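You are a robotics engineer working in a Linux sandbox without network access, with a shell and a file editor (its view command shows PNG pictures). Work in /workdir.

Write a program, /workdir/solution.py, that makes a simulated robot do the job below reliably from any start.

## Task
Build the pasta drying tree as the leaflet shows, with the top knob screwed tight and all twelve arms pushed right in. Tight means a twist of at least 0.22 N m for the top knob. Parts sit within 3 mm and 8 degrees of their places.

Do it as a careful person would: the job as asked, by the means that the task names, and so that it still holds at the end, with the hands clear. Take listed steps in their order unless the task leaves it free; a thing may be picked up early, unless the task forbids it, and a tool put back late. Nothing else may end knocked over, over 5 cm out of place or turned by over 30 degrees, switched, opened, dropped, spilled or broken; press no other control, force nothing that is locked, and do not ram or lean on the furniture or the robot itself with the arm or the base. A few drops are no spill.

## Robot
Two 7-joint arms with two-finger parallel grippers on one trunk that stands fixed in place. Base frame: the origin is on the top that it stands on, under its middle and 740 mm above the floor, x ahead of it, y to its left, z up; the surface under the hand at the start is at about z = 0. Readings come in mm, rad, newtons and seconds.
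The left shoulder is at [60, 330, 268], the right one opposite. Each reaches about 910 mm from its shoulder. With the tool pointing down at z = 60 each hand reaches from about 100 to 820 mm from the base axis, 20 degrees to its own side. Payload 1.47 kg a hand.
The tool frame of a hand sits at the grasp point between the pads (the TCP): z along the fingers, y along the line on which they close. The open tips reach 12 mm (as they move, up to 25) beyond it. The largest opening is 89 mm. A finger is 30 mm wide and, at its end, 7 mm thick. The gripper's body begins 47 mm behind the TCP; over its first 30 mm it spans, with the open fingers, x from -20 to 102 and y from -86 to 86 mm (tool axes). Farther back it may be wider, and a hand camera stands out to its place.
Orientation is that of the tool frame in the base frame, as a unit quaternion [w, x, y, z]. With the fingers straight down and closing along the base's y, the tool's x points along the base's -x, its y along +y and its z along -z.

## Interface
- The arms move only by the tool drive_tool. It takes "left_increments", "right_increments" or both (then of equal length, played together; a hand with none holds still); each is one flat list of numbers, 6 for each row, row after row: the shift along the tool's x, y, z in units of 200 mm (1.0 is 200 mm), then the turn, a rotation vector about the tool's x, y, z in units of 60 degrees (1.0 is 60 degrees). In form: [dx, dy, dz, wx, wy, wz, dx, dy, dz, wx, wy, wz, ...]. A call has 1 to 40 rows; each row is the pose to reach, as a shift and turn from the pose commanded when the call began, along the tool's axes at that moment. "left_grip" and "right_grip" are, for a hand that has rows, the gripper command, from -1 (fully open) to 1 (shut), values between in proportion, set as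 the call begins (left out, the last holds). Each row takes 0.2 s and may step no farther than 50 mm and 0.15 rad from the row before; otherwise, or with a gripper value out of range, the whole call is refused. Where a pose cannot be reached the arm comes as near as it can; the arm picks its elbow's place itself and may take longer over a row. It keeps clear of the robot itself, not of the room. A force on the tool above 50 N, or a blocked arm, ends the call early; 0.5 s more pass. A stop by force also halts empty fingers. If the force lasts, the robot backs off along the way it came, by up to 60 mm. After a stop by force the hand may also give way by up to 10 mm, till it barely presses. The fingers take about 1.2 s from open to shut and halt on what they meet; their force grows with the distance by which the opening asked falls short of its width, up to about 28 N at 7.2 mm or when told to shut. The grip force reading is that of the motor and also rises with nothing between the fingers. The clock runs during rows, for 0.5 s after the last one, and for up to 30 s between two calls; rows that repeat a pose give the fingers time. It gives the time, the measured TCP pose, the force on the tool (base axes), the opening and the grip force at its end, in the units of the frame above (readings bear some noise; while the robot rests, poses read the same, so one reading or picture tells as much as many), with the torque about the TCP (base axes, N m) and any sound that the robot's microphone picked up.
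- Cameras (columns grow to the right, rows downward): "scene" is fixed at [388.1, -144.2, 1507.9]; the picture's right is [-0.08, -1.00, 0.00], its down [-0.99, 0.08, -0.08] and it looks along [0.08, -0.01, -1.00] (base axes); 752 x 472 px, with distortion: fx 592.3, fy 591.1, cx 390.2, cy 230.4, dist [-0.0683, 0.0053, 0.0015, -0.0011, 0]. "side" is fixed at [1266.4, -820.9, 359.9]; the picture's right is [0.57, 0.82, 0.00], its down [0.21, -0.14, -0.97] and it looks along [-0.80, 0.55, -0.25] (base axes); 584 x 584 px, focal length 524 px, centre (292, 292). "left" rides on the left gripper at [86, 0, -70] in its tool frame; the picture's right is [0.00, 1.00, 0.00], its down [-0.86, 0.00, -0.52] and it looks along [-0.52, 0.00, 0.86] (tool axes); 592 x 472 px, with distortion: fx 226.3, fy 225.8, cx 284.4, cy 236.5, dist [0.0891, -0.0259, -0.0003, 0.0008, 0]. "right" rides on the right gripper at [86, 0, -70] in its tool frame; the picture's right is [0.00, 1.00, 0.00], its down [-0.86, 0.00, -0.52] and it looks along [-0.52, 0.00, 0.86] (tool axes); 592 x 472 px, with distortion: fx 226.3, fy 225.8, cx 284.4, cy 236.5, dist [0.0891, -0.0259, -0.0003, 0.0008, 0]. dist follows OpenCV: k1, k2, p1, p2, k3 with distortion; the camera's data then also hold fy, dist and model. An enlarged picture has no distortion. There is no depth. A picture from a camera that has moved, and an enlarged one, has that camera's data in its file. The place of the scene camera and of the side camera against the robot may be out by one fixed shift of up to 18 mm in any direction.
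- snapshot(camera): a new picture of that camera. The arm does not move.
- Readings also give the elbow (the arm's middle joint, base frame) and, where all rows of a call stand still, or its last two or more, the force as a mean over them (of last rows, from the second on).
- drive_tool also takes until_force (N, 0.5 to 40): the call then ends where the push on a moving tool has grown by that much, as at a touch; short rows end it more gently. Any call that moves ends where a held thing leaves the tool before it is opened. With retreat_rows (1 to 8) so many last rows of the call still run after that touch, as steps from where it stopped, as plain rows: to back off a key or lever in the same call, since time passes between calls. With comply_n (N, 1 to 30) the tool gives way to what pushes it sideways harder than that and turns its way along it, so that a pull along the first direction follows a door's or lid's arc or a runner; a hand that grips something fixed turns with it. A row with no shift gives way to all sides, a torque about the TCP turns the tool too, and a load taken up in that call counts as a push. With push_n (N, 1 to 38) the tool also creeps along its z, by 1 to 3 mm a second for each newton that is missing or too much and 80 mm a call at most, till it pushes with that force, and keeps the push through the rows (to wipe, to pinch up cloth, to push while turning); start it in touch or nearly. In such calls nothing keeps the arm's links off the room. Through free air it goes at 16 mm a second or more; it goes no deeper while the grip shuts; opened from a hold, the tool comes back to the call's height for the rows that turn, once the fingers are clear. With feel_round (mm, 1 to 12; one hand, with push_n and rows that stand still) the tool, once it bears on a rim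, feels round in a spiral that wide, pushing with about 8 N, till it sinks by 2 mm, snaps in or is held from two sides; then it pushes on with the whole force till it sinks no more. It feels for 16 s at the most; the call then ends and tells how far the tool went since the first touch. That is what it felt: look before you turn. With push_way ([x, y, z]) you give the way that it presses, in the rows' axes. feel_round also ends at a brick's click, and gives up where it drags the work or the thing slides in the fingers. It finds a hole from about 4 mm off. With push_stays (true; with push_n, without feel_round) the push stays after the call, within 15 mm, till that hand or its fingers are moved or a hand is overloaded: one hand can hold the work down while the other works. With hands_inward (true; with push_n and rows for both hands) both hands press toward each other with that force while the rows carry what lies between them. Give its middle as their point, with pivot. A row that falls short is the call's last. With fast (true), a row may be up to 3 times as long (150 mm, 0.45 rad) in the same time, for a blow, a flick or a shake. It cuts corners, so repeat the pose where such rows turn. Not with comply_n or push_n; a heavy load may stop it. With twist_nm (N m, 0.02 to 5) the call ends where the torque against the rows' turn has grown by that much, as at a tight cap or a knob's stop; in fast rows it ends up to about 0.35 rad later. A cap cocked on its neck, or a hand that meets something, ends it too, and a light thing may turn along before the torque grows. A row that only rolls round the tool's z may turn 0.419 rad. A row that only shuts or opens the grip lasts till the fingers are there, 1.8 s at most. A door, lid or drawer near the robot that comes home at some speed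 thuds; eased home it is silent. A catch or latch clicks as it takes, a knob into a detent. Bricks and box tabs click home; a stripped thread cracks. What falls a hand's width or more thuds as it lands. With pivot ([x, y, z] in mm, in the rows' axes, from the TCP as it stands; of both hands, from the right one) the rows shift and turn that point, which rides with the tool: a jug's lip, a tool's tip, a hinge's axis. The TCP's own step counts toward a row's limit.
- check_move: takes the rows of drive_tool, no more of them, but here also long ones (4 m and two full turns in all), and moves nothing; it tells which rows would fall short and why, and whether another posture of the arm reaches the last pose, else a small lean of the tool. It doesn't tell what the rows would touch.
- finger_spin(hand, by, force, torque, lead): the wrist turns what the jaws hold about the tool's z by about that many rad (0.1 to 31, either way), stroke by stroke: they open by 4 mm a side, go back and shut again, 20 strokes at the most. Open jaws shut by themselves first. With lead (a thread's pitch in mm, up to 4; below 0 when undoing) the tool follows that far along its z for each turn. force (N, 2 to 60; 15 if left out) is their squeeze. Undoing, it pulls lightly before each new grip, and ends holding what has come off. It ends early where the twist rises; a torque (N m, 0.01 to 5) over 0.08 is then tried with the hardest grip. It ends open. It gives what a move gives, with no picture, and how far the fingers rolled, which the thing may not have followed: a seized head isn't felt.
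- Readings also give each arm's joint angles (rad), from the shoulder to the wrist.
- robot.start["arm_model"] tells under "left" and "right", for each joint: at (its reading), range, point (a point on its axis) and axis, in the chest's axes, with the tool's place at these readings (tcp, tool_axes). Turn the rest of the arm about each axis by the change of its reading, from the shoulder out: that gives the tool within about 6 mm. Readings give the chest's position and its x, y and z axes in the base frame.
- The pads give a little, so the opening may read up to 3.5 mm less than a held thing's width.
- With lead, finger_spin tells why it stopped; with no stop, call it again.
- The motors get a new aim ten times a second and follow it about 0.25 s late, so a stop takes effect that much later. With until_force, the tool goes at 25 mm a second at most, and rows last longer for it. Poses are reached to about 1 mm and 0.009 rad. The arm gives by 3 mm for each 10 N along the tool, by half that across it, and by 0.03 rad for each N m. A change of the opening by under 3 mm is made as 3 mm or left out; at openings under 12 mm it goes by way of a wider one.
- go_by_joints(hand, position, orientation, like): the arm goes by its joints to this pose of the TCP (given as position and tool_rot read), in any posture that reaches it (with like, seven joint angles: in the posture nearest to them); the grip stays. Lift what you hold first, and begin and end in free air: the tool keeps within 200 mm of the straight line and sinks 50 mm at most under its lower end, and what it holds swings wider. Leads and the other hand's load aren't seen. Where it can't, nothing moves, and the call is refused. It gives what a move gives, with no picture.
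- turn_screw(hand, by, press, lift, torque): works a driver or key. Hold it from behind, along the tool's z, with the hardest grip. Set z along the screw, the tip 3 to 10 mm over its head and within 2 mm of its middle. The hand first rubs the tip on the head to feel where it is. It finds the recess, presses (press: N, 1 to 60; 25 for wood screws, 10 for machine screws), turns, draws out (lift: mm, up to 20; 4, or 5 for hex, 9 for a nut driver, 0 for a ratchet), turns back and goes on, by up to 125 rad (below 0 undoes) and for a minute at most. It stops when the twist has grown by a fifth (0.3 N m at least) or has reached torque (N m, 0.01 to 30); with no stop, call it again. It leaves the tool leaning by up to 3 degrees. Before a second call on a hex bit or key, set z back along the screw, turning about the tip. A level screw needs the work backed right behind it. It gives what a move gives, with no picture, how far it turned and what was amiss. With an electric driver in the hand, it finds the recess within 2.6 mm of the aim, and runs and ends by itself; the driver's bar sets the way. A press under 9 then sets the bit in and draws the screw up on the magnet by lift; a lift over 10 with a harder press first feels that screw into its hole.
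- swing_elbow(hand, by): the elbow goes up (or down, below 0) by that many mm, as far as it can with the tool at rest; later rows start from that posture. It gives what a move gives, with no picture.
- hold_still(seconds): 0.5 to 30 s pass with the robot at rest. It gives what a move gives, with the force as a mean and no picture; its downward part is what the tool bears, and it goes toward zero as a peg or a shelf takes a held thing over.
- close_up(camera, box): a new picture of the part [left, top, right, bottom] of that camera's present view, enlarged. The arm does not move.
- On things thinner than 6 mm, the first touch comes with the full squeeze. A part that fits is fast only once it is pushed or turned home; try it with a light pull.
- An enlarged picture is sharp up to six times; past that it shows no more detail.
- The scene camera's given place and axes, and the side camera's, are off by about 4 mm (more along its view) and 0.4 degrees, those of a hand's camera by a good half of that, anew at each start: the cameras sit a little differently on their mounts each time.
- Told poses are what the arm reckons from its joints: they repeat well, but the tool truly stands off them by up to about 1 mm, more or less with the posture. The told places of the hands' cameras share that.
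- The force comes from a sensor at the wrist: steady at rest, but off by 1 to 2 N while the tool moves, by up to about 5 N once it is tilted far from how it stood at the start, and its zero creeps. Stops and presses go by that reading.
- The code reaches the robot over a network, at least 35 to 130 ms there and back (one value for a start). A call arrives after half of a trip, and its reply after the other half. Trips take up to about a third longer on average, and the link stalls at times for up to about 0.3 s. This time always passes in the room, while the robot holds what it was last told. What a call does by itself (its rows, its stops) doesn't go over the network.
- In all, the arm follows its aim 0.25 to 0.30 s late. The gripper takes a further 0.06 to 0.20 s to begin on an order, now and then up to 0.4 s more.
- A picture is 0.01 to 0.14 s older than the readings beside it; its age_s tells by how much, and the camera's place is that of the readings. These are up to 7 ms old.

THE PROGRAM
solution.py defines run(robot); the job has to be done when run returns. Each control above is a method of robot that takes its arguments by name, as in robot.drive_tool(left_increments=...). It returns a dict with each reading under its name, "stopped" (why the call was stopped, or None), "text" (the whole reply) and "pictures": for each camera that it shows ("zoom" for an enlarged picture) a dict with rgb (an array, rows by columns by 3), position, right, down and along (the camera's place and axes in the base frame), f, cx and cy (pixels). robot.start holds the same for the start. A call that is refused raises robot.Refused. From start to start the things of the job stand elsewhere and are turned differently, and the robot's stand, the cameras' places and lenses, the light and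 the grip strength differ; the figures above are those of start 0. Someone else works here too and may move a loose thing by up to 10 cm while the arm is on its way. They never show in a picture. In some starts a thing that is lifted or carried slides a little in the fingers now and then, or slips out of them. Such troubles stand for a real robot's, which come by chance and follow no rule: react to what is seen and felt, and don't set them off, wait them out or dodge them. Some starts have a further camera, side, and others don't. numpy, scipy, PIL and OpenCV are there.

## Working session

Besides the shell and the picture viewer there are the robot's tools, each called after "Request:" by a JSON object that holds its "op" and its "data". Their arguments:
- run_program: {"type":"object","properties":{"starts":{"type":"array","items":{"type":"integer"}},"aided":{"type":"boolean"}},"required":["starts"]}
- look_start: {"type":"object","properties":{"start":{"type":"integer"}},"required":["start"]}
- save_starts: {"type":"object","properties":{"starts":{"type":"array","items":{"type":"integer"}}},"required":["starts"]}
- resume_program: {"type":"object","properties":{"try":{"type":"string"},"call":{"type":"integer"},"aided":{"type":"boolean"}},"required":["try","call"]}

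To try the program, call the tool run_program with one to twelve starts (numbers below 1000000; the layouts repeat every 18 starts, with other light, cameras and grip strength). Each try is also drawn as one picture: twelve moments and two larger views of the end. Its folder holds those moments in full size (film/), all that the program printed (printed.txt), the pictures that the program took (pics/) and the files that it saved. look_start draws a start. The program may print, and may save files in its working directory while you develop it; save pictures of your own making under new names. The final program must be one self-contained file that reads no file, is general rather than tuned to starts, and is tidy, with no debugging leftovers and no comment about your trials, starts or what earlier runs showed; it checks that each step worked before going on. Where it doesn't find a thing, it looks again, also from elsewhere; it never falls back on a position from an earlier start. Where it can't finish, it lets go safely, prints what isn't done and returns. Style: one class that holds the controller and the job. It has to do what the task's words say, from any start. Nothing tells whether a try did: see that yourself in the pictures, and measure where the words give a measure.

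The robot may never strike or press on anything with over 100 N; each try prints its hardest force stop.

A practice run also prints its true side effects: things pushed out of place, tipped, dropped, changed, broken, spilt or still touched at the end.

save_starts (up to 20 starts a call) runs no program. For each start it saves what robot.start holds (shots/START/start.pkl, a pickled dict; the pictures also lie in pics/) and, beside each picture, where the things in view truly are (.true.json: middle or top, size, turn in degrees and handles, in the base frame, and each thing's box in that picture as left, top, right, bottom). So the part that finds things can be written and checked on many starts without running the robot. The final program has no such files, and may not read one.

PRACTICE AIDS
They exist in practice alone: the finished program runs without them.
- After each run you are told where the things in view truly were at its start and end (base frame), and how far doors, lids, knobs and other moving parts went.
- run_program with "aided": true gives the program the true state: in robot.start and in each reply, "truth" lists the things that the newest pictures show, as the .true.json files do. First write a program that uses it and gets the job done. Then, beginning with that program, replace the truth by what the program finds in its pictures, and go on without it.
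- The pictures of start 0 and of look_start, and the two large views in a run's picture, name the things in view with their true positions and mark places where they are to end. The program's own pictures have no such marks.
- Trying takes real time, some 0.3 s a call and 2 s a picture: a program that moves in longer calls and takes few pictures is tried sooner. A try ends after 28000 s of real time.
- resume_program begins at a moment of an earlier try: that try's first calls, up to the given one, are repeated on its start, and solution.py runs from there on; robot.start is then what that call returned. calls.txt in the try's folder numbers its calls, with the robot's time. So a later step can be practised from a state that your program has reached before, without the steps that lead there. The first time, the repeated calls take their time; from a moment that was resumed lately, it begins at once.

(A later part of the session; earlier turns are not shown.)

```bash
cd /workdir; cat src/e_see.py src/c_room.py
```

```text
    # ----- seeing

    def picture(self, hand, points=None):
        """A picture by a hand's camera: a whole one, or one enlarged around some points."""
        if points is None:
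            picture = self.lens[hand] = self.call('snapshot', camera=hand)['pictures'][hand]
        else:
            at = pixels(dict(self.lens[hand], eye=self.tool(hand) @ self.mount[hand]), points)
            size = np.array(self.lens[hand]['rgb'].shape[1::-1])
            half = np.clip(np.ptp(at, axis=0) / 2 + 14, 42, size / 2)
            centre = np.clip((at.max(0) + at.min(0)) / 2, half, size - half)
            box = np.rint(np.r_[centre - half, centre + half]).tolist()
            picture = self.call('close_up', camera=hand, box=box)['pictures']['zoom']
        half, tip = self.opening(hand) / 2, fingertip(self.opening(hand))
        fingers = np.array([(x, side * y, z, r) for side in (1, -1) for x, y, z, r in
                            [(x, half + 7, tip - back, 8.5) for x in (-7, 7) for back in range(4, 46, 6)]
                            + [(0, half + 18, tip - 52, 20), (0, half / 2 + 46, -48, 22)]])
        fingers[:, :3] = put(self.tool(hand), fingers[:, :3])
        arms = [self.as_capsules(h, self.joints(h))[:21 if h == hand else None, 3:] for h in HANDS]
        return dict(picture, eye=self.tool(hand) @ self.mount.get(hand, CAMERA), blockers=np.vstack([fingers, beads(MAST), *arms]),
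                    log=np.log(cv2.GaussianBlur(np.float32(picture['rgb']), (0, 0), .7) + 25))

    def calibrate(self, hand):
        """Finds the camera's place on the hand from where it shows the open fingers."""
        pictures = [dict(self.picture(hand), eye=CAMERA, blockers=np.zeros((0, 4)))]
        x, share = fit(lambda x: [(FINGERS, shift(*x), picture) for picture in pictures], [2.5] * 3)
        self.log('calibrate', hand, x, share)  #D
        self.mount[hand] = shift(*-x) @ CAMERA
        if share.mean() < .7:
            self.rise([hand], 40)
            raise RuntimeError(f'the {hand} camera does not show the fingers clearly')

    def chart(self, hand, end):
        """Takes two pictures, here and at the pose end, and adds what they show to the map of the room."""
        first = self.picture(hand)
        self.move({hand: end})
        if np.linalg.norm(self.tool(hand)[:3, 3] - end[:3, 3]) < 30:
            points = stereo(first, self.picture(hand))[::2]
            if self.tree is not None:
                points = points[np.linalg.norm((points - self.tree[:3, 3])[:, :2], axis=1) > 210]
            self.cloud = np.vstack([self.cloud, points])
        for h in HANDS:
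            for x, y, _, radius in np.vstack([self.as_capsules(h, self.joints(h))[:, 3:], np.r_[SHOULDER[h], 170]]):
                self.known |= np.hypot(MAP[..., 0] - x, MAP[..., 1] - y) < radius + 15
        self.update_map()

    def update_map(self):
        heights = height_map(self.cloud, self.known)
        self.room = MAP_CELL * ndimage.distance_transform_edt(heights[..., None] <= np.arange(MAP_SHAPE[2]) * MAP_CELL)
        self.table = hull(level_cells(self.cloud, 0, 12, 1)) & (heights == 0) & (MAP[..., 0] > -250)

    def take_up_view(self, target, need):
        """Brings a hand's camera high over a place, to see much of what is needed. Returns the hand and its two poses."""
        wanted = (need > .1 * need.max()) & (np.linalg.norm(MAP - target, axis=2) < 160)
        blockers, options = np.vstack([beads(MAST), beads(self.standing())]), []
        for hand in (hand for hand in HANDS if not self.held[hand]):
            inward = unit((SHOULDER[hand] + (350, 0, 0) - target) * (1, 1, 0))
            for aside, height in ((0, 600), (130, 560), (260, 520)):
                eye = target + aside * inward + height * UP
                hidden = need[wanted] @ ~unblocked(eye, MAP[wanted], blockers) / (need[wanted].sum() + 1e-9)
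                for side in self.random.random() + np.arange(8) * 45 * DEG:
                    T = turn(*np.cross(-UP, unit(target - eye))) @ downward((0, 0, 0), side, 13 * DEG)
                    T = shift(*(eye - put(T, CAMERA[:3, 3]))) @ T
                    poses = [T @ shift(y=-90), T]
                    options.append((self.effort(hand, poses, floors=[330] * 2) + aside / 110 + 6 * hidden, hand, eye, poses))
        for hand in sorted(HANDS, key=lambda h: min([option[0] for option in options if option[1] == h], default=np.inf)):
            cost, _, eye, poses = min((option for option in options if option[1] == hand), key=lambda option: option[0],
                                      default=(np.inf,) * 4)
            self.log('glance', target, hand, cost)  #D
            if cost < np.inf:
                cone = [np.r_[target, target + (eye - target) * part, radius] for part, radius in ((.3, 200), (.9, 60))]
                if self.try_reach(hand, poses, cone, floors=[330] * 2):
                    return hand, poses
        return None, None

    def glance(self, need):
        """Looks down on the place where a look is needed most, and notes the parts and the bare table there."""
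        blurred = ndimage.gaussian_filter(need, 11)
        target = MAP[np.unravel_index(np.argmax(blurred), need.shape)]
        hand, poses = self.take_up_view(target, need)
        self.unseen[np.linalg.norm(MAP - target, axis=2) < 130] *= .4
        if not hand:
            return
        if self.opening(hand) < 85:
            self.grip([hand], 90)
        self.chart(hand, poses[1])
        corners = [(x, y, 100) for x in (-72, 72) for y in (-95, 8)]
        picture = self.picture(hand, put(self.tool(hand) @ self.mount[hand], corners))
        picture['blockers'] = np.vstack([picture['blockers'], beads(self.standing())])
        names = [name for name in LOOKS if name not in self.fitted and (name != 'foot' or self.tree is None)]
        found = find_parts(picture, names, target, 420)
        self.log('  found', [(name, round(share, 2)) for name, _, share in found])  #D
        for name, T, share in found:
            if self.table[cells_under(put(T, np.outer([0, .5, 1], UP) * length(name)))].all():
                self.note(name, T, share - .5 * (1 - unit(picture['eye'][:3, 3] - middle(name, T))[2]))
        seen = in_sight(picture, MAP) & (unit(MAP - picture['eye'][:3, 3])[..., 2] < -.75)
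        self.unseen *= 1 - .9 * ndimage.uniform_filter(np.float32(ndimage.binary_erosion(seen, iterations=4)), 9)
        if (seen & self.table).sum() > 100:
            self.bare = np.where(seen, (self.bare + np.where(plain_cells(picture, seen & self.table), 1, -1)).clip(-2, 2), self.bare)

    def note(self, name, T, certainty):
        """Keeps a part in mind, unless a surer sighting contradicts it."""
        def clashes(other, S, _):
            if other == name != 'arm':
                return True
            core = np.linspace(*put(T, np.outer([.25, .75], UP) * length(name)), 9)
            return np.median(capsule_gaps(core * (1, 1, 0), capsule(other, S)[None] * (1, 1, 0, 1, 1, 0, 1))) < 9

        certainty -= .2 * sum(name == other and np.linalg.norm(at - middle(name, T)) < 15 for other, at in self.phantoms)
        rivals = [part for part in self.loose if clashes(*part)]
        if all(part[2] <= certainty for part in rivals):
            self.forget(*rivals)
            self.loose.append((name, T, certainty))

    def forget(self, *parts):
        self.loose = [part for part in self.loose if not any(part is gone for gone in parts)]

    def suspect(self, place, radius):
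        """Makes the next search begin around a place."""
        self.unseen = np.maximum(self.unseen, .2 + 40 * (np.linalg.norm((MAP - place)[..., :2], axis=2) < radius))

    def search(self, wanted, looks, sure=0.):
        """Looks over the table till as many of each part are known as wanted; tells whether they are.

        It looks first near the other parts, and where something lies that is not accounted for."""
        within = np.min([np.linalg.norm((MAP - SHOULDER[hand])[..., :2], axis=2) for hand in HANDS], 0)
        within = (within < 800) & (within > 110) & (capsule_gaps(MAP, MAST[:1]) > 10)
        for look in range(looks + 1):
            if all(sum(part[0] == name and part[2] > sure for part in self.loose) >= n for name, n in wanted.items()):
                return True
            if look < looks:
                known = np.vstack([self.standing(), *(capsule(*part[:2]) for part in self.loose if part[2] > sure), MAST[0]])
                gaps = capsule_gaps(MAP, known * (1, 1, 0, 1, 1, 0, 1))
                chance = (.1 + np.exp(-(gaps / 280) ** 2)) * np.where((self.bare > 0) | (gaps < 12), .1, 1)
                self.glance(self.unseen * chance * self.table * within)
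        return False

    def find(self, name):
        if not (self.search({name: 1}, 5, .55) or self.search({name: 1}, 4)):
            raise RuntimeError(f'the {name} is nowhere to be seen')
        return next(part for part in self.loose if part[0] == name)

    def measure(self, hand, part):
        """Looks closely at a loose part under the hand and returns what is now known of it."""
        def fitted(guess, sigma):
            x, share = fit(lambda x: [(SHAPES[name], lying(name, guess, x), picture)], sigma)
            T = lying(name, guess, x)
            return share[0] - .4 * (not looks_like(picture, name, T, name in RODS)), T

        name, T, _ = part
        around = [rim(bulk(name)[2] + 8, False, 8)[0] + z * UP for z in (-8, length(name) + 8)]
        picture = self.picture(hand, put(T, np.vstack(around)))
        if name in RODS:
            resting = [level(middle(name, T) * (1, 1, 0) + z * UP, T[:3, 2] * (1, 1, 0)) @ shift(z=-length(name) / 2)
                       for z in LOOKS[name][2]]
            resting += [guess @ shift(z=sum(bulk(name)[:2])) @ turn(y=np.pi) for guess in resting if name != 'arm']
            fits = [fitted(guess, [6, 6, .04]) for guess in resting]
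            leaning = max((fitted(guess, [4, 4, .03, 5, .05]) for _, guess in fits), key=lambda f: f[0])
            fits += [leaning] * int(leaning[0] > max(f[0] for f in fits) + .08)
        else:
            fits = [fitted(T, [6, 6, .06 if name == 'foot' else .3])]
        share, T = max(fits, key=lambda f: f[0])
        self.log('measure', name, middle(name, T), np.degrees([bearing(T[:3, 2 * (name in RODS)]), T[2, 2] * (name in RODS)]), [round(f[0], 2) for f in fits], name in RODS and (round(leaning[0], 2), middle(name, leaning[1])[2].round(1), np.degrees(leaning[1][2, 2]).round(1)), looks_like(picture, name, T, name in RODS))  #D
        self.draw(picture, [(SHAPES[name], T)])  #D
        self.forget(part)
        if share <= .6:
            self.suspect(middle(name, part[1]), 130)
            self.phantoms.append((name, middle(name, part[1])))
            raise RuntimeError(f'the {name} is not where it was')
        self.note(name, T, 2.)
        return self.loose[-1]

    def still_holds(self, hand):
        """Makes sure that the fingers still hold their part."""
        name = self.held[hand][0]
        if abs(self.opening(hand) - GRIPS[name][0]) > 4:
            self.held[hand] = None
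            self.suspect(self.tool(hand)[:3, 3], 200)
            raise RuntimeError(f'the {name} is not in the {hand} hand as it should be')

    def check_hold(self, hand, also=np.zeros((0, 3))):
        """Measures how the part sits in the fingers, from a picture that also shows some points. Returns the picture."""
        def fitted(sigma, search=True, start=0):
            def moved(x):
                return nudge(np.r_[(start + x)[:5], 0]) @ hold @ turn(z=x[5])

            x, share = fit(lambda x: [(SHAPES[name], tool @ moved(x), picture)], sigma, search)
            return share[0] - .06 * np.any(start), moved(x)

        self.still_holds(hand)
        name, hold = self.held[hand]
        near = np.vstack([rim(bulk(name)[2] + 3, False, 8)[0] + z * UP for z in (-3, min(length(name), 40))])
        picture, tool = self.picture(hand, np.vstack([put(self.tool(hand) @ hold, near), also])), self.tool(hand)
        firm, wide = fitted([.5, .3, .5, .004, .003, .08]), np.array([4, .6, 4, .015, .06, .1])
        fits = [fitted(wide, False), fitted(wide)]
        while len(fits) < 8 and max(share for share, _ in fits + [firm]) < .8:
            fits.append(fitted(wide, start=self.random.normal(0, 1.8 * wide)))
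        slid = max(fits, key=lambda f: f[0])
        # A rod's distance from the camera shows only faintly, so it takes clear signs that it has slid.
        needed = .15 if name in RODS and np.linalg.norm((slid[1] - firm[1])[:3, 3]) < 3 else .04 if name in RODS else -.03
        self.held[hand] = name, (slid if slid[0] > firm[0] + needed else firm)[1]
        self.log('  hold', hand, name, firm[0], slid[0], offset(slid[1] @ inv(hold)) * np.repeat([1, 57.3], 3), 'tip', (slid[1] - hold)[:3, 3], 'SLID' * bool(slid[0] > firm[0] + needed))  #D
        self.draw(picture, [(SHAPES[name], tool @ self.held[hand][1])])  #D
        return picture

    def locate(self, hand, picture, shapes, frame, sigma):
        """Corrects a frame by a picture of the shapes that stand in it; sigma is for its shift and its turn.

        Returns it with the share of the first shape's edges that were found."""
        load = [(SHAPES[self.held[hand][0]], self.tool(hand) @ self.held[hand][1], picture)] if self.held[hand] else []

        def scene(x):
            return [(shape, frame @ nudge(x) @ T, picture) for shape, T in shapes] + load

        x, share = fit(scene, sigma)
        if share[0] < .8:
            wide = fit(scene, np.multiply(sigma, [3, 3, 1, 1, 1, 2.5]))
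            x, share = wide if wide[1].sum() > share.sum() + .08 else (x, share)
        self.log('  locate', hand, x[:3], np.degrees(x[3:]), share)  #D
        self.draw(picture, [entry[:2] for entry in scene(x)])  #D
        if share[0] < .45:
            if not self.fitted:
                self.suspect(self.tree[:3, 3], 130)
                self.tree = None
            raise RuntimeError('the tree does not look as it should')
        return frame @ shift(*x[:3]) @ turn(z=x[5]), share[0]

    def stack(self, above, holes=()):
        """The shape of the trunk as far as it is built, from some height up."""
        solids = [(max(low + SEATS[name][2, 3], above), high + SEATS[name][2, 3], *rest) for name in self.fitted if name != 'wand'
                  for low, high, *rest in SHAPES[name]['solids'] if high + SEATS[name][2, 3] > above]
        return dict(solids=solids, holes=[ARM_HOLES[hole] for hole in holes])


def stereo(a, b):
    """The points that two pictures, taken side by side, show alike."""
    base = b['eye'][:3, 3] - a['eye'][:3, 3]
    x = unit(base)
    y = unit(np.cross(a['eye'][:3, 2], x))
    focus, width, height, most = 240., 640, 500, 112
    u, v = np.meshgrid(np.arange(width + most, dtype=float), np.arange(height, dtype=float))
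    rays = np.dstack([(u - most - width / 2) / focus, (v - height / 2) / focus, np.ones_like(u)]) @ [x, y, np.cross(x, y)]
    views = [sample(cv2.GaussianBlur(p['rgb'], (0, 0), .7), pixels(p, p['eye'][:3, 3] + 100 * rays)) for p in (a, b)]
    apart = cv2.StereoSGBM_create(0, most, 5, P1=600, P2=4000, disp12MaxDiff=1, uniquenessRatio=10, speckleWindowSize=150,
                                  speckleRange=1, mode=cv2.STEREO_SGBM_MODE_SGBM_3WAY).compute(*views) / 16
    grey = [np.float32(view.mean(2)) for view in views]
    first, second = (cv2.Sobel(g, cv2.CV_32F, 1, 0) / 8 for g in (grey[0], sample(grey[1], np.dstack([u - apart, v]))))
    both, power, other = (cv2.blur(p, (7, 7)) for p in (first * second, first ** 2, second ** 2))
    sure = (apart > 12) & (both > .8 * np.sqrt(np.abs(power * other))) & (power > .3)
    points = a['eye'][:3, 3] + rays[sure] * (focus * np.linalg.norm(base) / apart[sure])[:, None]
    for picture in (a, b):
        wide = dict(picture, blockers=picture['blockers'] * [1, 1, 1, 1.3])
        points = points[in_sight(wide, points + 15 * unit(points - picture['eye'][:3, 3]))]
    return points


def cells_under(points):
    """The index of the map's cells under some points."""
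    index = np.rint((points[:, :2] - MAP_CORNER[:2]) / MAP_CELL).astype(int)
    return tuple(np.clip(index, 0, np.subtract(MAP_SHAPE[:2], 1)).T)


def plain_cells(picture, table):
    """The cells of the map in which a picture shows the table's own colour and no sharp edge."""
    tints = np.array([tint(picture, MAP + (x, y, 0)) for x in (-6, -2, 2, 6) for y in (-6, -2, 2, 6)])
    usual = np.abs(tints.mean(0) - np.median(tints[0][table], 0)) < (.45, .15, .15)
    return usual.all(2) & (np.ptp(tints[..., 0], axis=0) < .22)


def cell_counts(points):
    """How many points lie over each cell of the map."""
    bounds = [MAP_CORNER[i] + MAP_CELL * (np.arange(MAP_SHAPE[i] + 1) - .5) for i in (0, 1)]
    return np.histogram2d(points[:, 0], points[:, 1], bounds)[0]


def hull(cells):
    """The convex hull of some cells of the map."""
    filled = np.zeros(cells.shape, np.uint8)
    if cells.any():
        cv2.fillConvexPoly(filled, cv2.convexHull(np.int32(np.argwhere(cells)[:, ::-1])), 1)
    return filled > 0


def level_cells(points, height, tolerance, least):
    """The cells that belong to wide surfaces at some height."""
    dense = ndimage.uniform_filter(cell_counts(points[np.abs(points[:, 2] - height) < tolerance]), 3) > least
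    return large(ndimage.binary_opening(dense, iterations=1), 150)


def large(cells, least):
    groups = ndimage.label(ndimage.binary_dilation(cells, iterations=2))[0]
    return cells & (np.bincount(groups.ravel(), cells.ravel())[groups] >= least)


def height_map(points, known):
    """The height of what stands taller than the loose parts. A wall may stand wherever no table or floor was seen."""
    tall = points[(points[:, 2] > 65) & (points[:, 2] < 700)]
    above, below = (ndimage.gaussian_filter(cell_counts(p), 1) for p in (tall, points[np.abs(points[:, 2] - 10) < 30]))
    heights = np.zeros(MAP_SHAPE[:2])
    for z in range(65, 700, 15):
        heights[ndimage.gaussian_filter(cell_counts(tall[tall[:, 2] > z]), 1) > 1.2] = z + 15
    heights = ndimage.grey_dilation(ndimage.grey_closing(heights * large((heights > 0) & (above > below), 30), 7), 3)
    seen = hull(level_cells(points, 0, 12, 2) | level_cells(points, FLOOR, 60, 1))
    seen = ndimage.distance_transform_edt(np.pad(seen, 1))[1:-1, 1:-1] > 6.5
    return np.where(hull(seen | known), heights, 2000)
```

```bash
cd /workdir; sed -n 1,300p src/f_job.py
```

```text
    # ----- taking and putting down

    def grips(self, name, T, awkward):
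        """Poses of the tool in a loose part's frame; awkward ones serve only to bring the part to a better place."""
        if name not in RODS:
            return [downward(UP * (GRIPS[name][2] - 12 + 7 * np.sin(lean)), side * 30 * DEG, lean) @ shift(z=-12)
                    for lean in np.array((0, 25, 45) if awkward else (0,)) * DEG for side in range(12)
                    if name != 'foot' or side % 6 in (0, 1, 5)]
        along, above = dict(post=(120, 8), wand=(95, 16), arm=(75, None))[name]
        if awkward:
            above = fingertip(GRIPS[name][0]) - min(middle(name, T)[2] + 1, bulk(name)[2] + 3)
            return [flip @ rod_grip(along, above, lean * DEG) for lean in (0, 25, 45)
                    for flip in (np.eye(4), shift(z=2 * along) @ turn(y=np.pi))]
        if name == 'arm':
            return [flip @ shift(z=-11 * (self.setbacks % 2)) @ ARM_GRIP for flip in (np.eye(4), END_FOR_END)]
        return [rod_grip(along, max(above, 27 - middle(name, T)[2]), lean * DEG) for lean in (40, 30, 50)]

    def best_grip(self, hand, part, awkward, things=None):
        """The cost of the best way in which a hand can take a part, and that grip."""
        name, T, _ = part
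        width, rated = GRIPS[name][1], []
        others = np.array([capsule(*other[:2]) for other in self.loose if other is not part] + [np.r_[[-1e4] * 6, 0]])
        tips = [(x, side * (width / 2 + 5), fingertip(width) - 5) for x in (-9, 0, 9) for side in (1, -1)]
        for i, grip in enumerate(self.grips(name, T, awkward)):
            at = put(T @ grip, tips)
            cost = (max(0, 13 - capsule_gaps(at, others).min()) / 3) ** 2
            if awkward:
                cost += 4 * (1 + (T @ grip)[2, 2]) * (1 + 3 * (name in RODS))
            elif name in ('post', 'wand'):
                cost += 3 * (i > 0)
            if name not in RODS:
                cost += 2 * (self.bare[cells_under(at)] <= 0).mean()
            rated.append((cost + self.effort(hand, [short_of(name, T @ grip, 70), T @ grip], things=things, width=width), grip))
        return min(rated, key=lambda option: option[0])

    def hover(self, hand, part, grip):
        """Brings the open hand over a part and measures that part."""
        name, T, _ = part
        above = short_of(name, T @ grip, 70)
        view = [np.r_[middle(name, T), put(above, CAMERA[:3, 3]), 70]]
        if self.opening(hand) > GRIPS[name][1] + 20:
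            self.grip([hand], GRIPS[name][1])
        self.reach(hand, [above, T @ grip], view, width=GRIPS[name][1])
        self.move({hand: above}, width=GRIPS[name][1], rest=2)
        return self.measure(hand, part)

    def take(self, hand, part, awkward):
        """Takes the part under the hand, with the grip that is nearest to the hand's pose."""
        name, T, _ = part
        goal = min((T @ grip for grip in self.grips(name, T, awkward)),
                   key=lambda G: np.linalg.norm(offset(inv(self.tool(hand)) @ G)[3:]))
        if name not in RODS:
            goal = pose(put(goal, 12 * UP), self.tool(hand)[:3, :3]) @ shift(z=-12)
        self.move({hand: short_of(name, goal, 42)})
        if not self.lower(hand, goal, 5):
            self.rise([hand], 1.5)
        short = np.linalg.norm((self.tool(hand) - goal)[:3, 3])
        if short < 6:
            self.grip([hand], 0, 2)
        self.log('take', hand, name, offset(inv(goal) @ self.tool(hand))[:3], self.opening(hand))  #D
        self.forget(part)
        if short >= 6 or abs(self.opening(hand) - GRIPS[name][0]) > 3.5:
            self.grip([hand], GRIPS[name][1])
            self.move({hand: short_of(name, goal, 80)})
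            self.suspect(middle(name, T), 130)
            self.phantoms.append((name, middle(name, T)))
            raise RuntimeError(f'the {hand} hand did not get hold of the {name}')
        if name == 'arm' and T[:3, 2] @ goal[:3, 0] > 0:
            T = T @ END_FOR_END
        hold, self.source[hand], self.passing[hand] = inv(self.tool(hand)) @ T, T, awkward and name != 'foot'
        centre = (0, 0, np.clip((inv(T) @ goal)[2, 3], 0, length(name)))
        self.held[hand] = name, shift(y=-put(hold, centre)[1]) @ hold
        if name not in RODS:
            self.bare[np.linalg.norm(MAP - T[:3, 3], axis=2) < bulk(name)[2] + 20] = 2
        if name != 'foot':
            self.rise([hand], 12, 6)
            self.move({hand: short_of(name, self.tool(hand), 70)}, rest=0)
            self.still_holds(hand)

    def let_go(self, hand, back=0., up=75.):
        """Opens the fingers and takes them clear: back along themselves, then up."""
        self.grip([hand], GRIPS[self.held[hand][0]][1], 1)
        self.held[hand] = None
        if back:
            self.move({hand: self.tool(hand) @ shift(z=-back)}, 15, 0)
        self.rise([hand], up, 15)

    def put_away(self, hand, user, avoid=None):
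        """Lays the held part where the hand named user can take it well: an arm into a rack, if one has room."""
        def way(T):
            return [shift(z=80) @ T @ inv(hold), T @ inv(hold)]

        name, hold = self.held[hand]
        options = [(15, self.source[hand])] + [(0, T) for T in self.handy_places({hand, user}, name, avoid)]
        for slot in self.slots * (name == 'arm'):
            cost = self.best_grip(user, (name, slot, 0), False)[0] + self.crowding(middle(name, slot)) - 16
            options += [(cost, slot), (cost, slot @ END_FOR_END)]
        place = min(options, key=lambda option: option[0] + self.effort(hand, way(option[1])))[1]
        self.log('put_away', hand, user, name, middle(name, place))  #D
        self.reach(hand, way(place))
        self.check_hold(hand)
        goal = place @ inv(self.held[hand][1])
        self.move({hand: shift(z=30) @ goal})
        self.lower(hand, shift(z=-1.5) @ goal, 3)
        self.let_go(hand)
        self.note(name, place, 2.)
        self.slots = [T for T in self.slots if np.linalg.norm(middle('arm', T) - middle(name, place)) > 15]

    def crowding(self, places):
        """How much the tree, once it has its arms, is in the way of a hand at some places."""
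        return 0. if self.tree is None else np.maximum(0, 300 - np.linalg.norm((places - self.tree[:3, 3])[..., :2], axis=-1)) / 10

    def free_room(self, ignore=()):
        """For each cell of the map, the radius of the bare table around it, if some parts were gone."""
        bare, taken = self.bare > 0, np.zeros(MAP_SHAPE[:2], bool)
        for part in self.loose:
            gaps = capsule_gaps(MAP, capsule(*part[:2])[None] * (1, 1, 0, 1, 1, 0, 1))
            if any(part is gone for gone in ignore):
                bare |= gaps < 28
            else:
                taken |= gaps < 4
        if self.tree is not None:
            taken |= np.linalg.norm(MAP - self.tree[:3, 3] * (1, 1, 0), axis=2) < 110
        bare = ndimage.median_filter(bare & ~taken, 3) & ndimage.binary_erosion(self.table, iterations=2)
        return ndimage.distance_transform_edt(bare) * MAP_CELL

    def handy_places(self, hands, name, avoid):
        """Some poses on the bare table for a part, well within the reach of some hands."""
        free = self.free_room() > (38 if name in RODS else 52)
        if avoid is not None:
            free &= np.linalg.norm(MAP - avoid, axis=2) > (200 if name in RODS else 140)
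        spots, places = MAP[free], []
        cost = np.max([np.abs(np.linalg.norm((spots - SHOULDER[hand])[:, :2], axis=1) - 420) for hand in hands], 0)
        cost += np.maximum(0, 200 - spots[:, 0]) + self.crowding(spots) * (20 if name in RODS else 5)
        for at in spots[np.argsort(cost + 80 * self.random.random(len(cost)))]:
            for angle in np.arange(6) * 60 * DEG + self.random.random():
                T = (level(at + bulk(name)[2] * UP, heading(angle)) @ shift(z=-length(name) / 2) if name in RODS
                     else shift(*at) @ turn(z=angle))
                places += [T] * bool(free[cells_under(put(T, np.linspace(0, length(name), 9)[:, None] * UP))].all())
            if len(places) >= 24:
                break
        return places

    def holder(self, name):
        return next((hand for hand in HANDS if self.held[hand] and self.held[hand][0] == name), None)

    def best_take(self, part, awkward, later=None):
        """Cost, hand and grip of the best way to take a part; later tells each hand's cost of what follows."""
        options = [(cost + (later[hand] if later else 0), hand, grip) for hand in HANDS if not self.held[hand]
                   for cost, grip in [self.best_grip(hand, part, awkward)]]
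        self.log('  takes', part[0], awkward, later, [(h, round(c, 1)) for c, h, _ in options])  #D
        return min(options, key=lambda option: option[0], default=(np.inf, None, None))

    def pick_up(self, part, awkward, later=None):
        """Takes a part with the hand that suits it best, and returns that hand."""
        cost, hand, grip = self.best_take(part, awkward, later)
        if cost == np.inf:
            self.forget(part)
            self.suspect(middle(*part[:2]), 130)
            raise RuntimeError(f'the {part[0]} is out of reach')
        self.take(hand, self.hover(hand, part, grip), awkward)
        return hand

    # ----- the foot and the trunk

    def movable(self):
        """The parts that may be laid elsewhere to make room for the foot: those that lie flat on the table."""
        return [part for part in self.loose if part[0] not in RODS or part[0] == 'arm' and middle(*part[:2])[2] < 9]

    def choose_site(self, foot):
        """A place for the tree at which the hands can face each other, away from the shoulders and the rods."""
        def apart(point):
            return np.linalg.norm((places - point)[:, :2], axis=1)

        def beyond(value, scale):
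            return (np.maximum(0, value) / scale) ** 2

        here, room = foot[1][:3, 3] * (1, 1, 0), self.free_room(self.movable())
        places, room = np.vstack([here, MAP[room > 82]]), np.r_[99, room[room > 82]]
        obstacles = sum(in_the_way(part, places) for part in self.movable() if part is not foot)
        toil = ((apart(here) > 0) * (2.5 + apart(here) / 400 + obstacles + beyond(97 - room, 6))
                + sum(beyond(330 - apart(SHOULDER[hand]), 25) for hand in HANDS)
                + sum(np.maximum(0, 240 - apart(middle(name, T))) / {'arm': 120, 'wand': 80}.get(name, np.inf)
                      for name, T, _ in self.loose))
        x, y = places[:, 0], np.abs(places[:, 1])
        guess = toil + beyond(330 - x, 70) + beyond(x - 480, 60) + beyond(y - 230, 70)
        rated = []
        for i in np.argsort(guess):
            if len(rated) < 12 and all(np.linalg.norm(places[i] - place) > 35 for _, place in rated):
                rated.append((1.5 * self.facing_costs(places[i]).min() + toil[i], places[i]))
                self.log('site', places[i], rated[-1][0], toil[i], room[i])  #D
                if min(cost for cost, _ in rated) < guess[i] + 1:
                    break
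        cost, site = min(rated, key=lambda option: option[0])
        if cost > 18 and self.setbacks < 2:
            self.suspect((300, 0, 0), 300)
            self.glance(self.unseen * self.table * (self.bare <= 0))
            raise RuntimeError('no good place for the tree is known')
        return site

    def place_foot(self):
        """Leaves the foot where it is or, if the tree could not be built there, brings it to a better place."""
        if not self.holder('foot'):
            foot = self.find('foot')
            self.site = self.choose_site(foot)
            if np.linalg.norm(self.site[:2] - foot[1][:2, 3]) < 1:
                self.forget(foot)
                self.tree = foot[1]
                return
            for part in self.movable():
                if part is not foot and in_the_way(part, self.site[None]):
                    hand = self.pick_up(part, True)
                    self.put_away(hand, hand, self.site)
            later = {hand: min(self.effort(hand, [downward(self.site + z * UP, side) for z in (110, 45)]) for side in range(6))
                     for hand in HANDS}
            self.pick_up(self.find('foot'), True, later)
        hand = self.holder('foot')
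        self.carry_foot(hand)
        T = self.tool(hand) @ self.held[hand][1]
        self.let_go(hand)
        foot = self.measure(hand, ('foot', shift(*T[:2, 3]) @ turn(z=bearing(T[:3, 0])), 1))
        if np.linalg.norm(foot[1][:3, 3] - self.site) > 15:
            raise RuntimeError('the foot did not get to its place')
        self.forget(foot)
        self.tree = foot[1]

    def carry_foot(self, hand):
        """Carries the heavy foot to the site, upright and low over the table, and sets it down."""
        def carried(spin):
            return [shift(*place + height * UP) @ turn(z=angle) @ shift(*-here) @ self.tool(hand)
                    for place, angle in zip(way, np.linspace(0, spin, len(way)))]

        def leeway(spin):
            Q, least = self.joints(hand)[None], 1.
            for T in carried(spin)[2::3]:
                Q, there = follow(hand, Q, T)
                least = min(least, joint_room(Q).min() if there[0] else -1, Q[0, 3] - .4)
            return min(least, .5) - abs(spin) / 20

        here = (self.tool(hand) @ self.held[hand][1])[:3, 3] * (1, 1, 0)
        posts = np.array([(0, 0, 0, 0, 0, 0, 55)] + [np.r_[np.tile(SHOULDER[h] * (1, 1, 0), 2), 64] for h in HANDS])
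        ways = [np.vstack([np.linspace(here, via, 12, False), np.linspace(via, self.site, 24)])
                for via in [(2 * here + self.site) / 3] + [here + 150 * heading(k * 15 * DEG) for k in range(24)]]
        way = max(ways, key=lambda way: min(capsule_gaps(way[3:], posts).min(), 110)
                  - np.linalg.norm(np.diff(way, axis=0), axis=1).sum() / 100)
        height = 8 if (self.free_room()[cells_under(way)] > 80).all() else 40
        rows = carried(max(np.arange(-120, 121, 30) * DEG, key=leeway))
        self.make_way(OTHER[hand], np.array([np.r_[place, place + 400 * UP, 130] for place in way[::5]]))
        self.rise([hand], height, 5)
        for first in range(0, 36, 9):
            self.still_holds(hand)
            if not self.drive({hand: rows[first:first + 9]}):
                break
        self.still_holds(hand)
        self.lower(hand, shift(z=-height - 3) @ self.tool(hand), 14)

    def gather(self):
        """Lays the parts nearer that the tree, once it stands, would keep the hands from."""
        def shut_out(part):
            things = envelope(self.tree, 2 * (part[0] == 'arm' and not self.crowding(middle(*part[:2]))))
            return not any(self.best_grip(hand, part, awkward, things)[0] < 16 for hand in HANDS for awkward in (False, True))

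        for part in list(self.loose):
            if self.setbacks < 3 and part[2] > .6 and shut_out(part) and self.best_take(part, True)[0] < np.inf:
                hand = self.pick_up(part, True)
                self.put_away(hand, hand)
        self.gathered = True

    def seatings(self, name, hold):
        """For each turn in which a part fits: that turn, and the tool's poses on the way there."""
        entry = 44 if name in RODS else 294
        heights = np.array([entry + (60 if name in RODS else 65), entry + 30, SEATS[name][2, 3] + 6 * (name == 'cherry')])
        count = 6 if name in ('post', 'cherry', 'walnut') else 12
        for spin in np.arange(count) * 2 * np.pi / count:
            poses = [self.tree @ shift(SEATS[name][0, 3], 0, z) @ turn(z=spin) @ inv(hold) for z in heights]
            after = [shift(z=-55)] * (name in RODS) + [turn(z=roll) for roll in (1.2, 0, -1.2)] * (name == 'knob')
            yield spin, poses + [poses[-1] @ T for T in after]

    def best_seating(self, hand, name, hold):
        """Cost, turn and tool poses of the best way to fit a part; the wand's fingers have to pass the post."""
        options = [(self.effort(hand, poses, load=(name, hold), things=self.standing()[int(name not in RODS):])
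                    + 6 * max(0, .3 + poses[-1][:3, 2] @ self.tree[:3, 0]) * (name == 'wand'), spin, poses)
                   for spin, poses in self.seatings(name, hold)]
        return min(options, key=lambda option: option[0])

    def over_tree(self):
        """The space that a hand needs over the tree, as capsules."""
        return [np.r_[put(self.tree, [300 * UP, 500 * UP]).ravel(), 125]]

    def mount_part(self, name):
        """Puts one of the trunk's parts in its place. The knob stays in the fingers."""
        later = {hand: self.best_seating(hand, name, inv(self.grips(name, shift(z=22), False)[0]))[0] for hand in HANDS}
        user = min(HANDS, key=later.get)
        if not self.holder(name):
            part = self.find(name)
            if self.best_take(part, False, later)[0] > self.best_take(part, True)[0] + later[user] + 6:
                self.put_away(self.pick_up(part, True), user)
            self.pick_up(self.find(name), False, later)
        hand = self.holder(name)
```

```bash
cd /workdir; sed -n 300,470p src/f_job.py; cat src/h_main.py src/z_dev.py
```

```text
        hand = self.holder(name)
        hold = self.held[hand][1]
        _, spin, poses = self.best_seating(hand, name, hold)
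        entry = shift(SEATS[name][0, 3], 0, 44 if name in RODS else 294)
        view = [np.r_[put(self.tree @ entry, (0, 0, 0)), put(poses[0], CAMERA[:3, 3]), 50]] + self.over_tree()
        self.passing[hand] = self.setbacks % 2 == 1
        self.reach(hand, poses, view, things=self.standing()[int(name not in RODS):])
        if name == 'knob':
            self.screw(hand, self.free_roll(hand, -1))
            spin = bearing((inv(self.tree) @ self.tool(hand) @ hold)[:3, 0])
        aim, beyond = self.aim_part(hand, entry, spin)
        if not any(self.slide_in(hand, shift(*aside * beyond) @ aim) for aside in (0, 2.3, -2.3, 4.6, -4.6)):
            self.rise([hand], 60, 15)
            raise RuntimeError(f'the {name} does not go in')
        self.passing[hand] = False
        if name in RODS:
            self.drop_rod(hand)
        elif name != 'knob':
            self.let_go(hand, up=365 - self.tool(hand)[2, 3])
        self.fitted.append(name)

    def aim_part(self, hand, entry, spin):
        """Holds a part over its place. Returns its pose as it enters, and the way in which the camera is least sure."""
        name, hold = self.held[hand]
        frame = self.tree @ entry
        self.go({hand: frame @ shift(z=14 if name in RODS else 65) @ turn(z=spin) @ inv(hold)}, 15)
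        if name == 'post':
            shapes, shown, sigma = [(SHAPES['foot'], inv(entry))], (26, -26, 4), [6, 6, .5, 1e-4, 1e-4, .08]
        elif name == 'wand':
            shapes, shown, sigma = [(CUP, shift(z=-26))], (20, -26, 4), [4, 4, .5, 1e-4, 1e-4, 1e-4]
        else:
            shapes, shown, sigma = [(self.stack(185), inv(entry))], (30, -75, 4), [4, 4, .5, .01, .01, .05]
        picture = self.check_hold(hand, put(frame, np.vstack([rim(shown[0], False, 8)[0] + z * UP for z in shown[1:]])))
        frame = self.locate(hand, picture, shapes, frame, sigma)[0]
        if name != 'wand':
            self.tree = frame @ inv(entry)
            self.tree[2, 3] = 0
        return frame @ turn(z=spin), unit((frame - picture['eye'])[:3, 3] * (1, 1, 0))

    def slide_in(self, hand, frame):
        """Lowers the held part from the pose at which it enters; tells whether it went in. If not, it is lifted again."""
        name, hold = self.held[hand]
        self.move({hand: frame @ shift(z=10) @ inv(hold)}, 15, 0)
        self.move({hand: frame @ shift(z=4) @ inv(hold)}, 4)
        self.tare([hand])
        seat = SEATS[name][2, 3] - (44 if name in RODS else 294) + {'cherry': 6, 'knob': 7.5}.get(name, 0)
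        frames, holds = {hand: frame}, {hand: hold}
        for _ in range(4):
            careful = (0, 100) if name in RODS + ('knob',) else (-seat - 16, 100)
            self.lower(hand, frames[hand] @ shift(z=seat - 2 * (name != 'cherry')) @ inv(hold), 5, careful)
            self.still_holds(hand)
            height = (inv(frame) @ self.tool(hand) @ hold)[2, 3]
            self.log('seat', name, height, height - seat, self.force(hand))  #D
            if name == 'knob':
                return self.start_thread(hand)
            if height < (-7 if name == 'post' else seat + 2.5):
                return True
            if not self.wriggle(frames, holds, height - 2.5):
                break
        self.rise([hand], 6 - self.press(frames, holds, 0)[0][0], 5)
        return False

    def wriggle(self, frames, holds, floor):
        """Turns a part that is stuck to and fro under a light push; tells whether it sank to floor."""
        hand, = frames
        twists = [side * (base + step) for base in range(0, 6 + 12 * min(self.setbacks, 2), 6)
                  for side in (1, -1) for step in (3, 6)]
        for change in np.diff([0] + twists) * DEG:
            if self.press(frames, holds, 6, floor)[0][0] < floor:
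                return True
            turned = frames[hand] @ turn(z=change)
            self.move({hand: turned @ inv(frames[hand]) @ self.tool(hand)})
            frames[hand] = turned
        return self.press(frames, holds, 6, floor)[0][0] < floor

    def drop_rod(self, hand):
        """Lets the post or the wand, which a firm grip may jam, slide home by its weight, and makes sure that it did."""
        name, gripping = self.held[hand][0], self.tool(hand)
        seat = self.tree @ SEATS[name]
        self.grip([hand], GRIPS[name][0] + 6, 2)
        self.let_go(hand, 55, 40)
        picture = self.picture(hand, put(seat, [(x, y, z) for x in (-20, 20) for y in (-20, 20) for z in (15, .9 * length(name))]))
        x, share = fit(lambda x: [(SHAPES[name], seat @ nudge(x), picture)], [2, 2, 8, .02, .02, .05])
        self.log('stands', name, x[:3], np.degrees(x[3:]), share)  #D
        self.draw(picture, [(SHAPES[name], seat @ nudge(x))])  #D
        if share[0] < .4:
            self.suspect(self.tree[:3, 3], 250)
            raise RuntimeError(f'the {name} does not stand')
        if name == 'post' and x[2] > 4:
            self.move({hand: gripping @ shift(z=-40)})
            self.move({hand: gripping}, 10)
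            self.grip([hand], 0, 1)
            self.held[hand] = name, inv(self.tool(hand)) @ seat @ nudge(x)
            self.rise([hand], 60, 8)
            raise RuntimeError('the post is stuck')

    def free_roll(self, hand, side):
        """How far the tool can roll to one side, with the arm, which swings along, clear of everything."""
        things, other = self.standing(), self.as_capsules(OTHER[hand], self.joints(OTHER[hand]))
        Q, angle = self.joints(hand)[None], 0.
        least = min(10, self.clearance(hand, Q, things, other, 0, True)[0] - 5)
        while side * (Q[0] * MIRROR[hand])[6] < 2.2 and abs(angle) < 6:
            Q, there = follow(hand, Q, self.tool(hand) @ turn(z=angle + side * .15))
            if not there[0] or joint_room(Q).min() < .1 or self.clearance(hand, Q, things, other, 0, True)[0] < least:
                break
            angle += side * .15
        return angle

    def screw(self, hand, angle, lead=0., rest=0, **options):
        """Turns the tool clockwise about the tree's axis and lowers it along a thread; tells whether it got there."""
        angles = np.linspace(0, -angle, int(abs(angle) / .14) + 2)[1:]
        rows = [self.tree @ shift(z=lead * a / (2 * np.pi)) @ turn(z=a) @ inv(self.tree) @ self.tool(hand) for a in angles]
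        return self.drive({hand: rows + rows[-1:] * rest}, **options)

    def bear_down(self, hand, force):
        """Pushes what the hand holds straight down with a force."""
        self.press({hand: shift(*self.tool(hand)[:3, 3])}, {hand: pose(R=self.tool(hand)[:3, :3].T)}, force)

    def start_thread(self, hand):
        """Gives the knob a first turn, and tells by a light pull whether its thread has caught."""
        self.bear_down(hand, 4)
        self.screw(hand, self.free_roll(hand, 1), PITCH, twist_nm=.15)
        self.bear_down(hand, 0)
        self.move({hand: shift(z=3) @ self.tool(hand)}, 3, 3)
        caught = (self.force(hand) - self.zero[hand])[2] < -.9
        self.log('thread', self.force(hand) - self.zero[hand], self.tool(hand)[:3, 3], self.joints(hand))  #D
        self.rise([hand], -3 if caught else 6, 3)
        if not caught:
            self.screw(hand, self.free_roll(hand, -1), twist_nm=.15)
        return caught

    def screw_knob(self):
        """Turns the knob down in strokes till it is tight. Bearing down on it keeps the foot from turning along."""
        def twist():
            return self.now[hand + '_torque'][2] - free

        hand = self.holder('knob')
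        if not hand:
            self.fitted.remove('knob')
            raise RuntimeError('the knob is gone')
        for _ in range(40):
            self.grip([hand], 48)
            T, back = self.tool(hand), self.free_roll(hand, -1)
            centred = downward(np.r_[self.tree[:2, 3], T[2, 3]], bearing(T[:3, 0]))
            self.move({hand: centred}, rest=0)
            self.drive({hand: [self.tool(hand) @ turn(z=a) for a in np.linspace(0, back, int(abs(back) / .4) + 2)[1:]]})
            self.tare([hand])
            free = self.now[hand + '_torque'][2]
            self.grip([hand], 0, 1)
            self.still_holds(hand)
            ran = self.screw(hand, self.free_roll(hand, 1), PITCH, twist_nm=.12)
            self.log('stroke', self.tool(hand)[:3, 3], self.joints(hand), self.force(hand), round(twist(), 3), self.opening(hand), ran)  #D
            if not ran:
                self.bear_down(hand, 8)
                twists = []
                while len(twists) < 20 and max(twists, default=0) < .3:
                    self.screw(hand, .03, rest=2)
                    twists.append(twist())
                self.log('twists', np.array(twists), self.force(hand), self.tool(hand)[:3, 3])  #D
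                if max(twists) > .26:
                    self.tight = True
                    self.let_go(hand, up=60)
                    return
        raise RuntimeError('the knob does not get tight')

    # ----- the whole job

    def prepare(self):
        """Raises the hands, measures their cameras, maps the room and looks for the parts."""
        if self.room is None:
            goals = {}
            for hand in HANDS:
                out = (self.tool(hand)[:3, 3] - SHOULDER[hand]) * (1, 1, 0)
                goals[hand] = pose(SHOULDER[hand] * (1, 1, 0) + unit(out) * min(np.linalg.norm(out), 560)
                                   + (430 + 30 * self.setbacks) * UP, self.tool(hand)[:3, :3])
            self.move(goals, 35, width=90)
            for hand in HANDS:
                self.calibrate(hand)
            for hand in HANDS:
                self.chart(hand, min((self.tool(hand) @ shift(y=y) for y in (90, -90)),
                                     key=lambda T: np.linalg.norm(T[:3, 3] - SHOULDER[hand])))
        self.search({name: 12 if name == 'arm' else 1 for name in LOOKS}, 10, .6)
        self.log('loose', sorted((name, middle(name, T).round().tolist(), round(c, 2)) for name, T, c in self.loose))  #D
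        self.ready = True

    def steps_left(self):
        """What remains to be done, in the leaflet's order: words and action for each step."""
        steps = [('look for the parts', self.prepare)] * (not self.ready)
        steps += [('stand the foot', self.place_foot)] * (self.tree is None)
        steps += [('bring far parts nearer', self.gather)] * (not self.gathered)
        steps += [(f'fit the {name}', partial(self.mount_part, name)) for name in SEATS if name not in self.fitted]
        steps += [('screw the knob tight', self.screw_knob)] * (not self.tight)
        loose = sum(not self.arms.get(hole) for hole in range(12))
        return steps + [(f'push in {loose} arms', self.fit_pair)] * bool(loose)

    def build(self):
        """Works through the steps. One that fails is tried again, several times."""
        while self.steps_left() and self.setbacks < 7:
            words, step = self.steps_left()[0]
            self.checkpoint(words)  #D
            try:
                for hand in (hand for hand in HANDS if self.held[hand] and self.passing[hand]):
                    self.put_away(hand, hand)
                step()
                self.setbacks, self.dead_ends = 0, []
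            except (RuntimeError, self.robot.Refused) as trouble:
                print(f'Could not {words}: {trouble}')
                self.setbacks += 1
        self.finish()
        if self.steps_left():
            print('Not done:', '; '.join(words for words, _ in self.steps_left()))
        else:
            print('The tree is built.')

    def finish(self):
        """Puts down what the hands still hold and takes them clear."""
        for hand in HANDS:
            for _ in range(3):
                try:
                    if self.held[hand] and self.held[hand][0] in self.fitted + ['foot']:
                        self.let_go(hand)
                    elif self.held[hand]:
                        self.put_away(hand, hand)
                    if self.tree is not None:
                        self.make_way(hand, np.array([np.r_[self.tree[:3, 3], put(self.tree, 200 * UP), 170]]))
                    break
                except (RuntimeError, self.robot.Refused) as trouble:
                    print(f'Could not clear the {hand} hand: {trouble}')


def run(robot):
    TreeBuilder(robot).build()


import pickle, time, os, sys, builtins, zipfile, resource


def keep(name, data):
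    with zipfile.ZipFile('dump.zip', 'a') as z:
        z.writestr(name, data if isinstance(data, bytes) else pickle.dumps(data))


LOG = open('log.txt', 'w')


def print(*a, **k):
    builtins.print(*a, **dict(k, file=LOG, flush=True))
    if 'file' not in k:
        builtins.print(*a)


np.set_printoptions(legacy='1.25')
np.set_printoptions(precision=2, suppress=True, linewidth=250)


class Dev(TreeBuilder):
    n = 0

    def call(self, name, **a):
        r = TreeBuilder.call(self, name, **a)
        self.n += 1
        self.truth = r.get('truth')
        extra = [l for l in r['text'].split('\n') if l and not l.startswith(('left_', 'right_', 'chest', 't:', 'left joints', 'right joints', 'head pan', 'stops so far'))]
        if name not in ('snapshot', 'close_up') and (r['stopped'] or extra):
            self.log('  !', name, ' | '.join(e.split('; the commanded')[0] for e in extra)[:200])
        return r

    def log(self, *a):
        print(self.n, round(self.now['t']), *[round(float(v), 2) if isinstance(v, (float, np.floating)) else v for v in a], flush=True, file=LOG)

    def picture(self, hand, points=None):
        p = TreeBuilder.picture(self, hand, points)
        p['n'] = self.n
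        if points is not None:
            keep(f'pic{self.n:04d}.pkl', dict({k: v for k, v in p.items() if k != 'log'}, truth=self.truth, hand=hand, tool=self.tool(hand), held=self.held[hand],
                             tree=self.tree, fitted=list(self.fitted), arms=dict(self.arms), by=sys._getframe(1).f_code.co_name))
        return p

    def draw(self, picture, entries):
        im = picture['rgb'][..., ::-1].copy()
        for shape, T in entries:
            pts = outline(shape, put(inv(T), picture['eye'][:3, 3]))[0]
            for u in pixels(picture, put(T, pts)):
                cv2.circle(im, (int(round(u[0] * 8)), int(round(u[1] * 8))), 6, (0, 255, 0), -1, cv2.LINE_AA, 3)
        self.drawn = getattr(self, 'drawn', 0) + 1
        keep(f'ent{self.n:04d}_{self.drawn % 10}.pkl', entries)
        keep(f'fit{self.n:04d}_{self.drawn % 10}.jpg', cv2.imencode('.jpg', im)[1].tobytes())

    def checkpoint(self, words):
        self.log('==', words, f'cpu {time.process_time():.0f} real {time.time() - self.t0:.0f} mem {resource.getrusage(0).ru_maxrss // 1024}')
        D = {k: v for k, v in self.__dict__.items() if k not in ('robot', 'now', 't0')}
        D['room'] = None
        D['cloud'] = np.int16(np.clip(D['cloud'], -3000, 3000).round())
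        D['lens'] = {h: dict(p) for h, p in D['lens'].items()}
        D['now'] = {k: v for k, v in self.now.items() if k != 'pictures'}
        if self.n != getattr(self, 'kept', None):
            self.kept = self.n
            keep(f'ck{self.n:04d}.pkl', D)
        if STOP and STOP in words:
            raise StopIteration


def run(robot):
    b = Dev(robot)
    b.t0 = time.time()
    if RESUME:
        D = pickle.load(open(RESUME, 'rb'))
        D.pop('now')
        b.__dict__.update(D)
        b.cloud = np.float64(b.cloud)
        if len(b.cloud):
            b.update_map()
    try:
        script(b) if 'script' in globals() else b.build()
    except StopIteration:
        pass
    b.log('end', f'cpu {time.process_time():.0f} real {time.time() - b.t0:.0f}')
```

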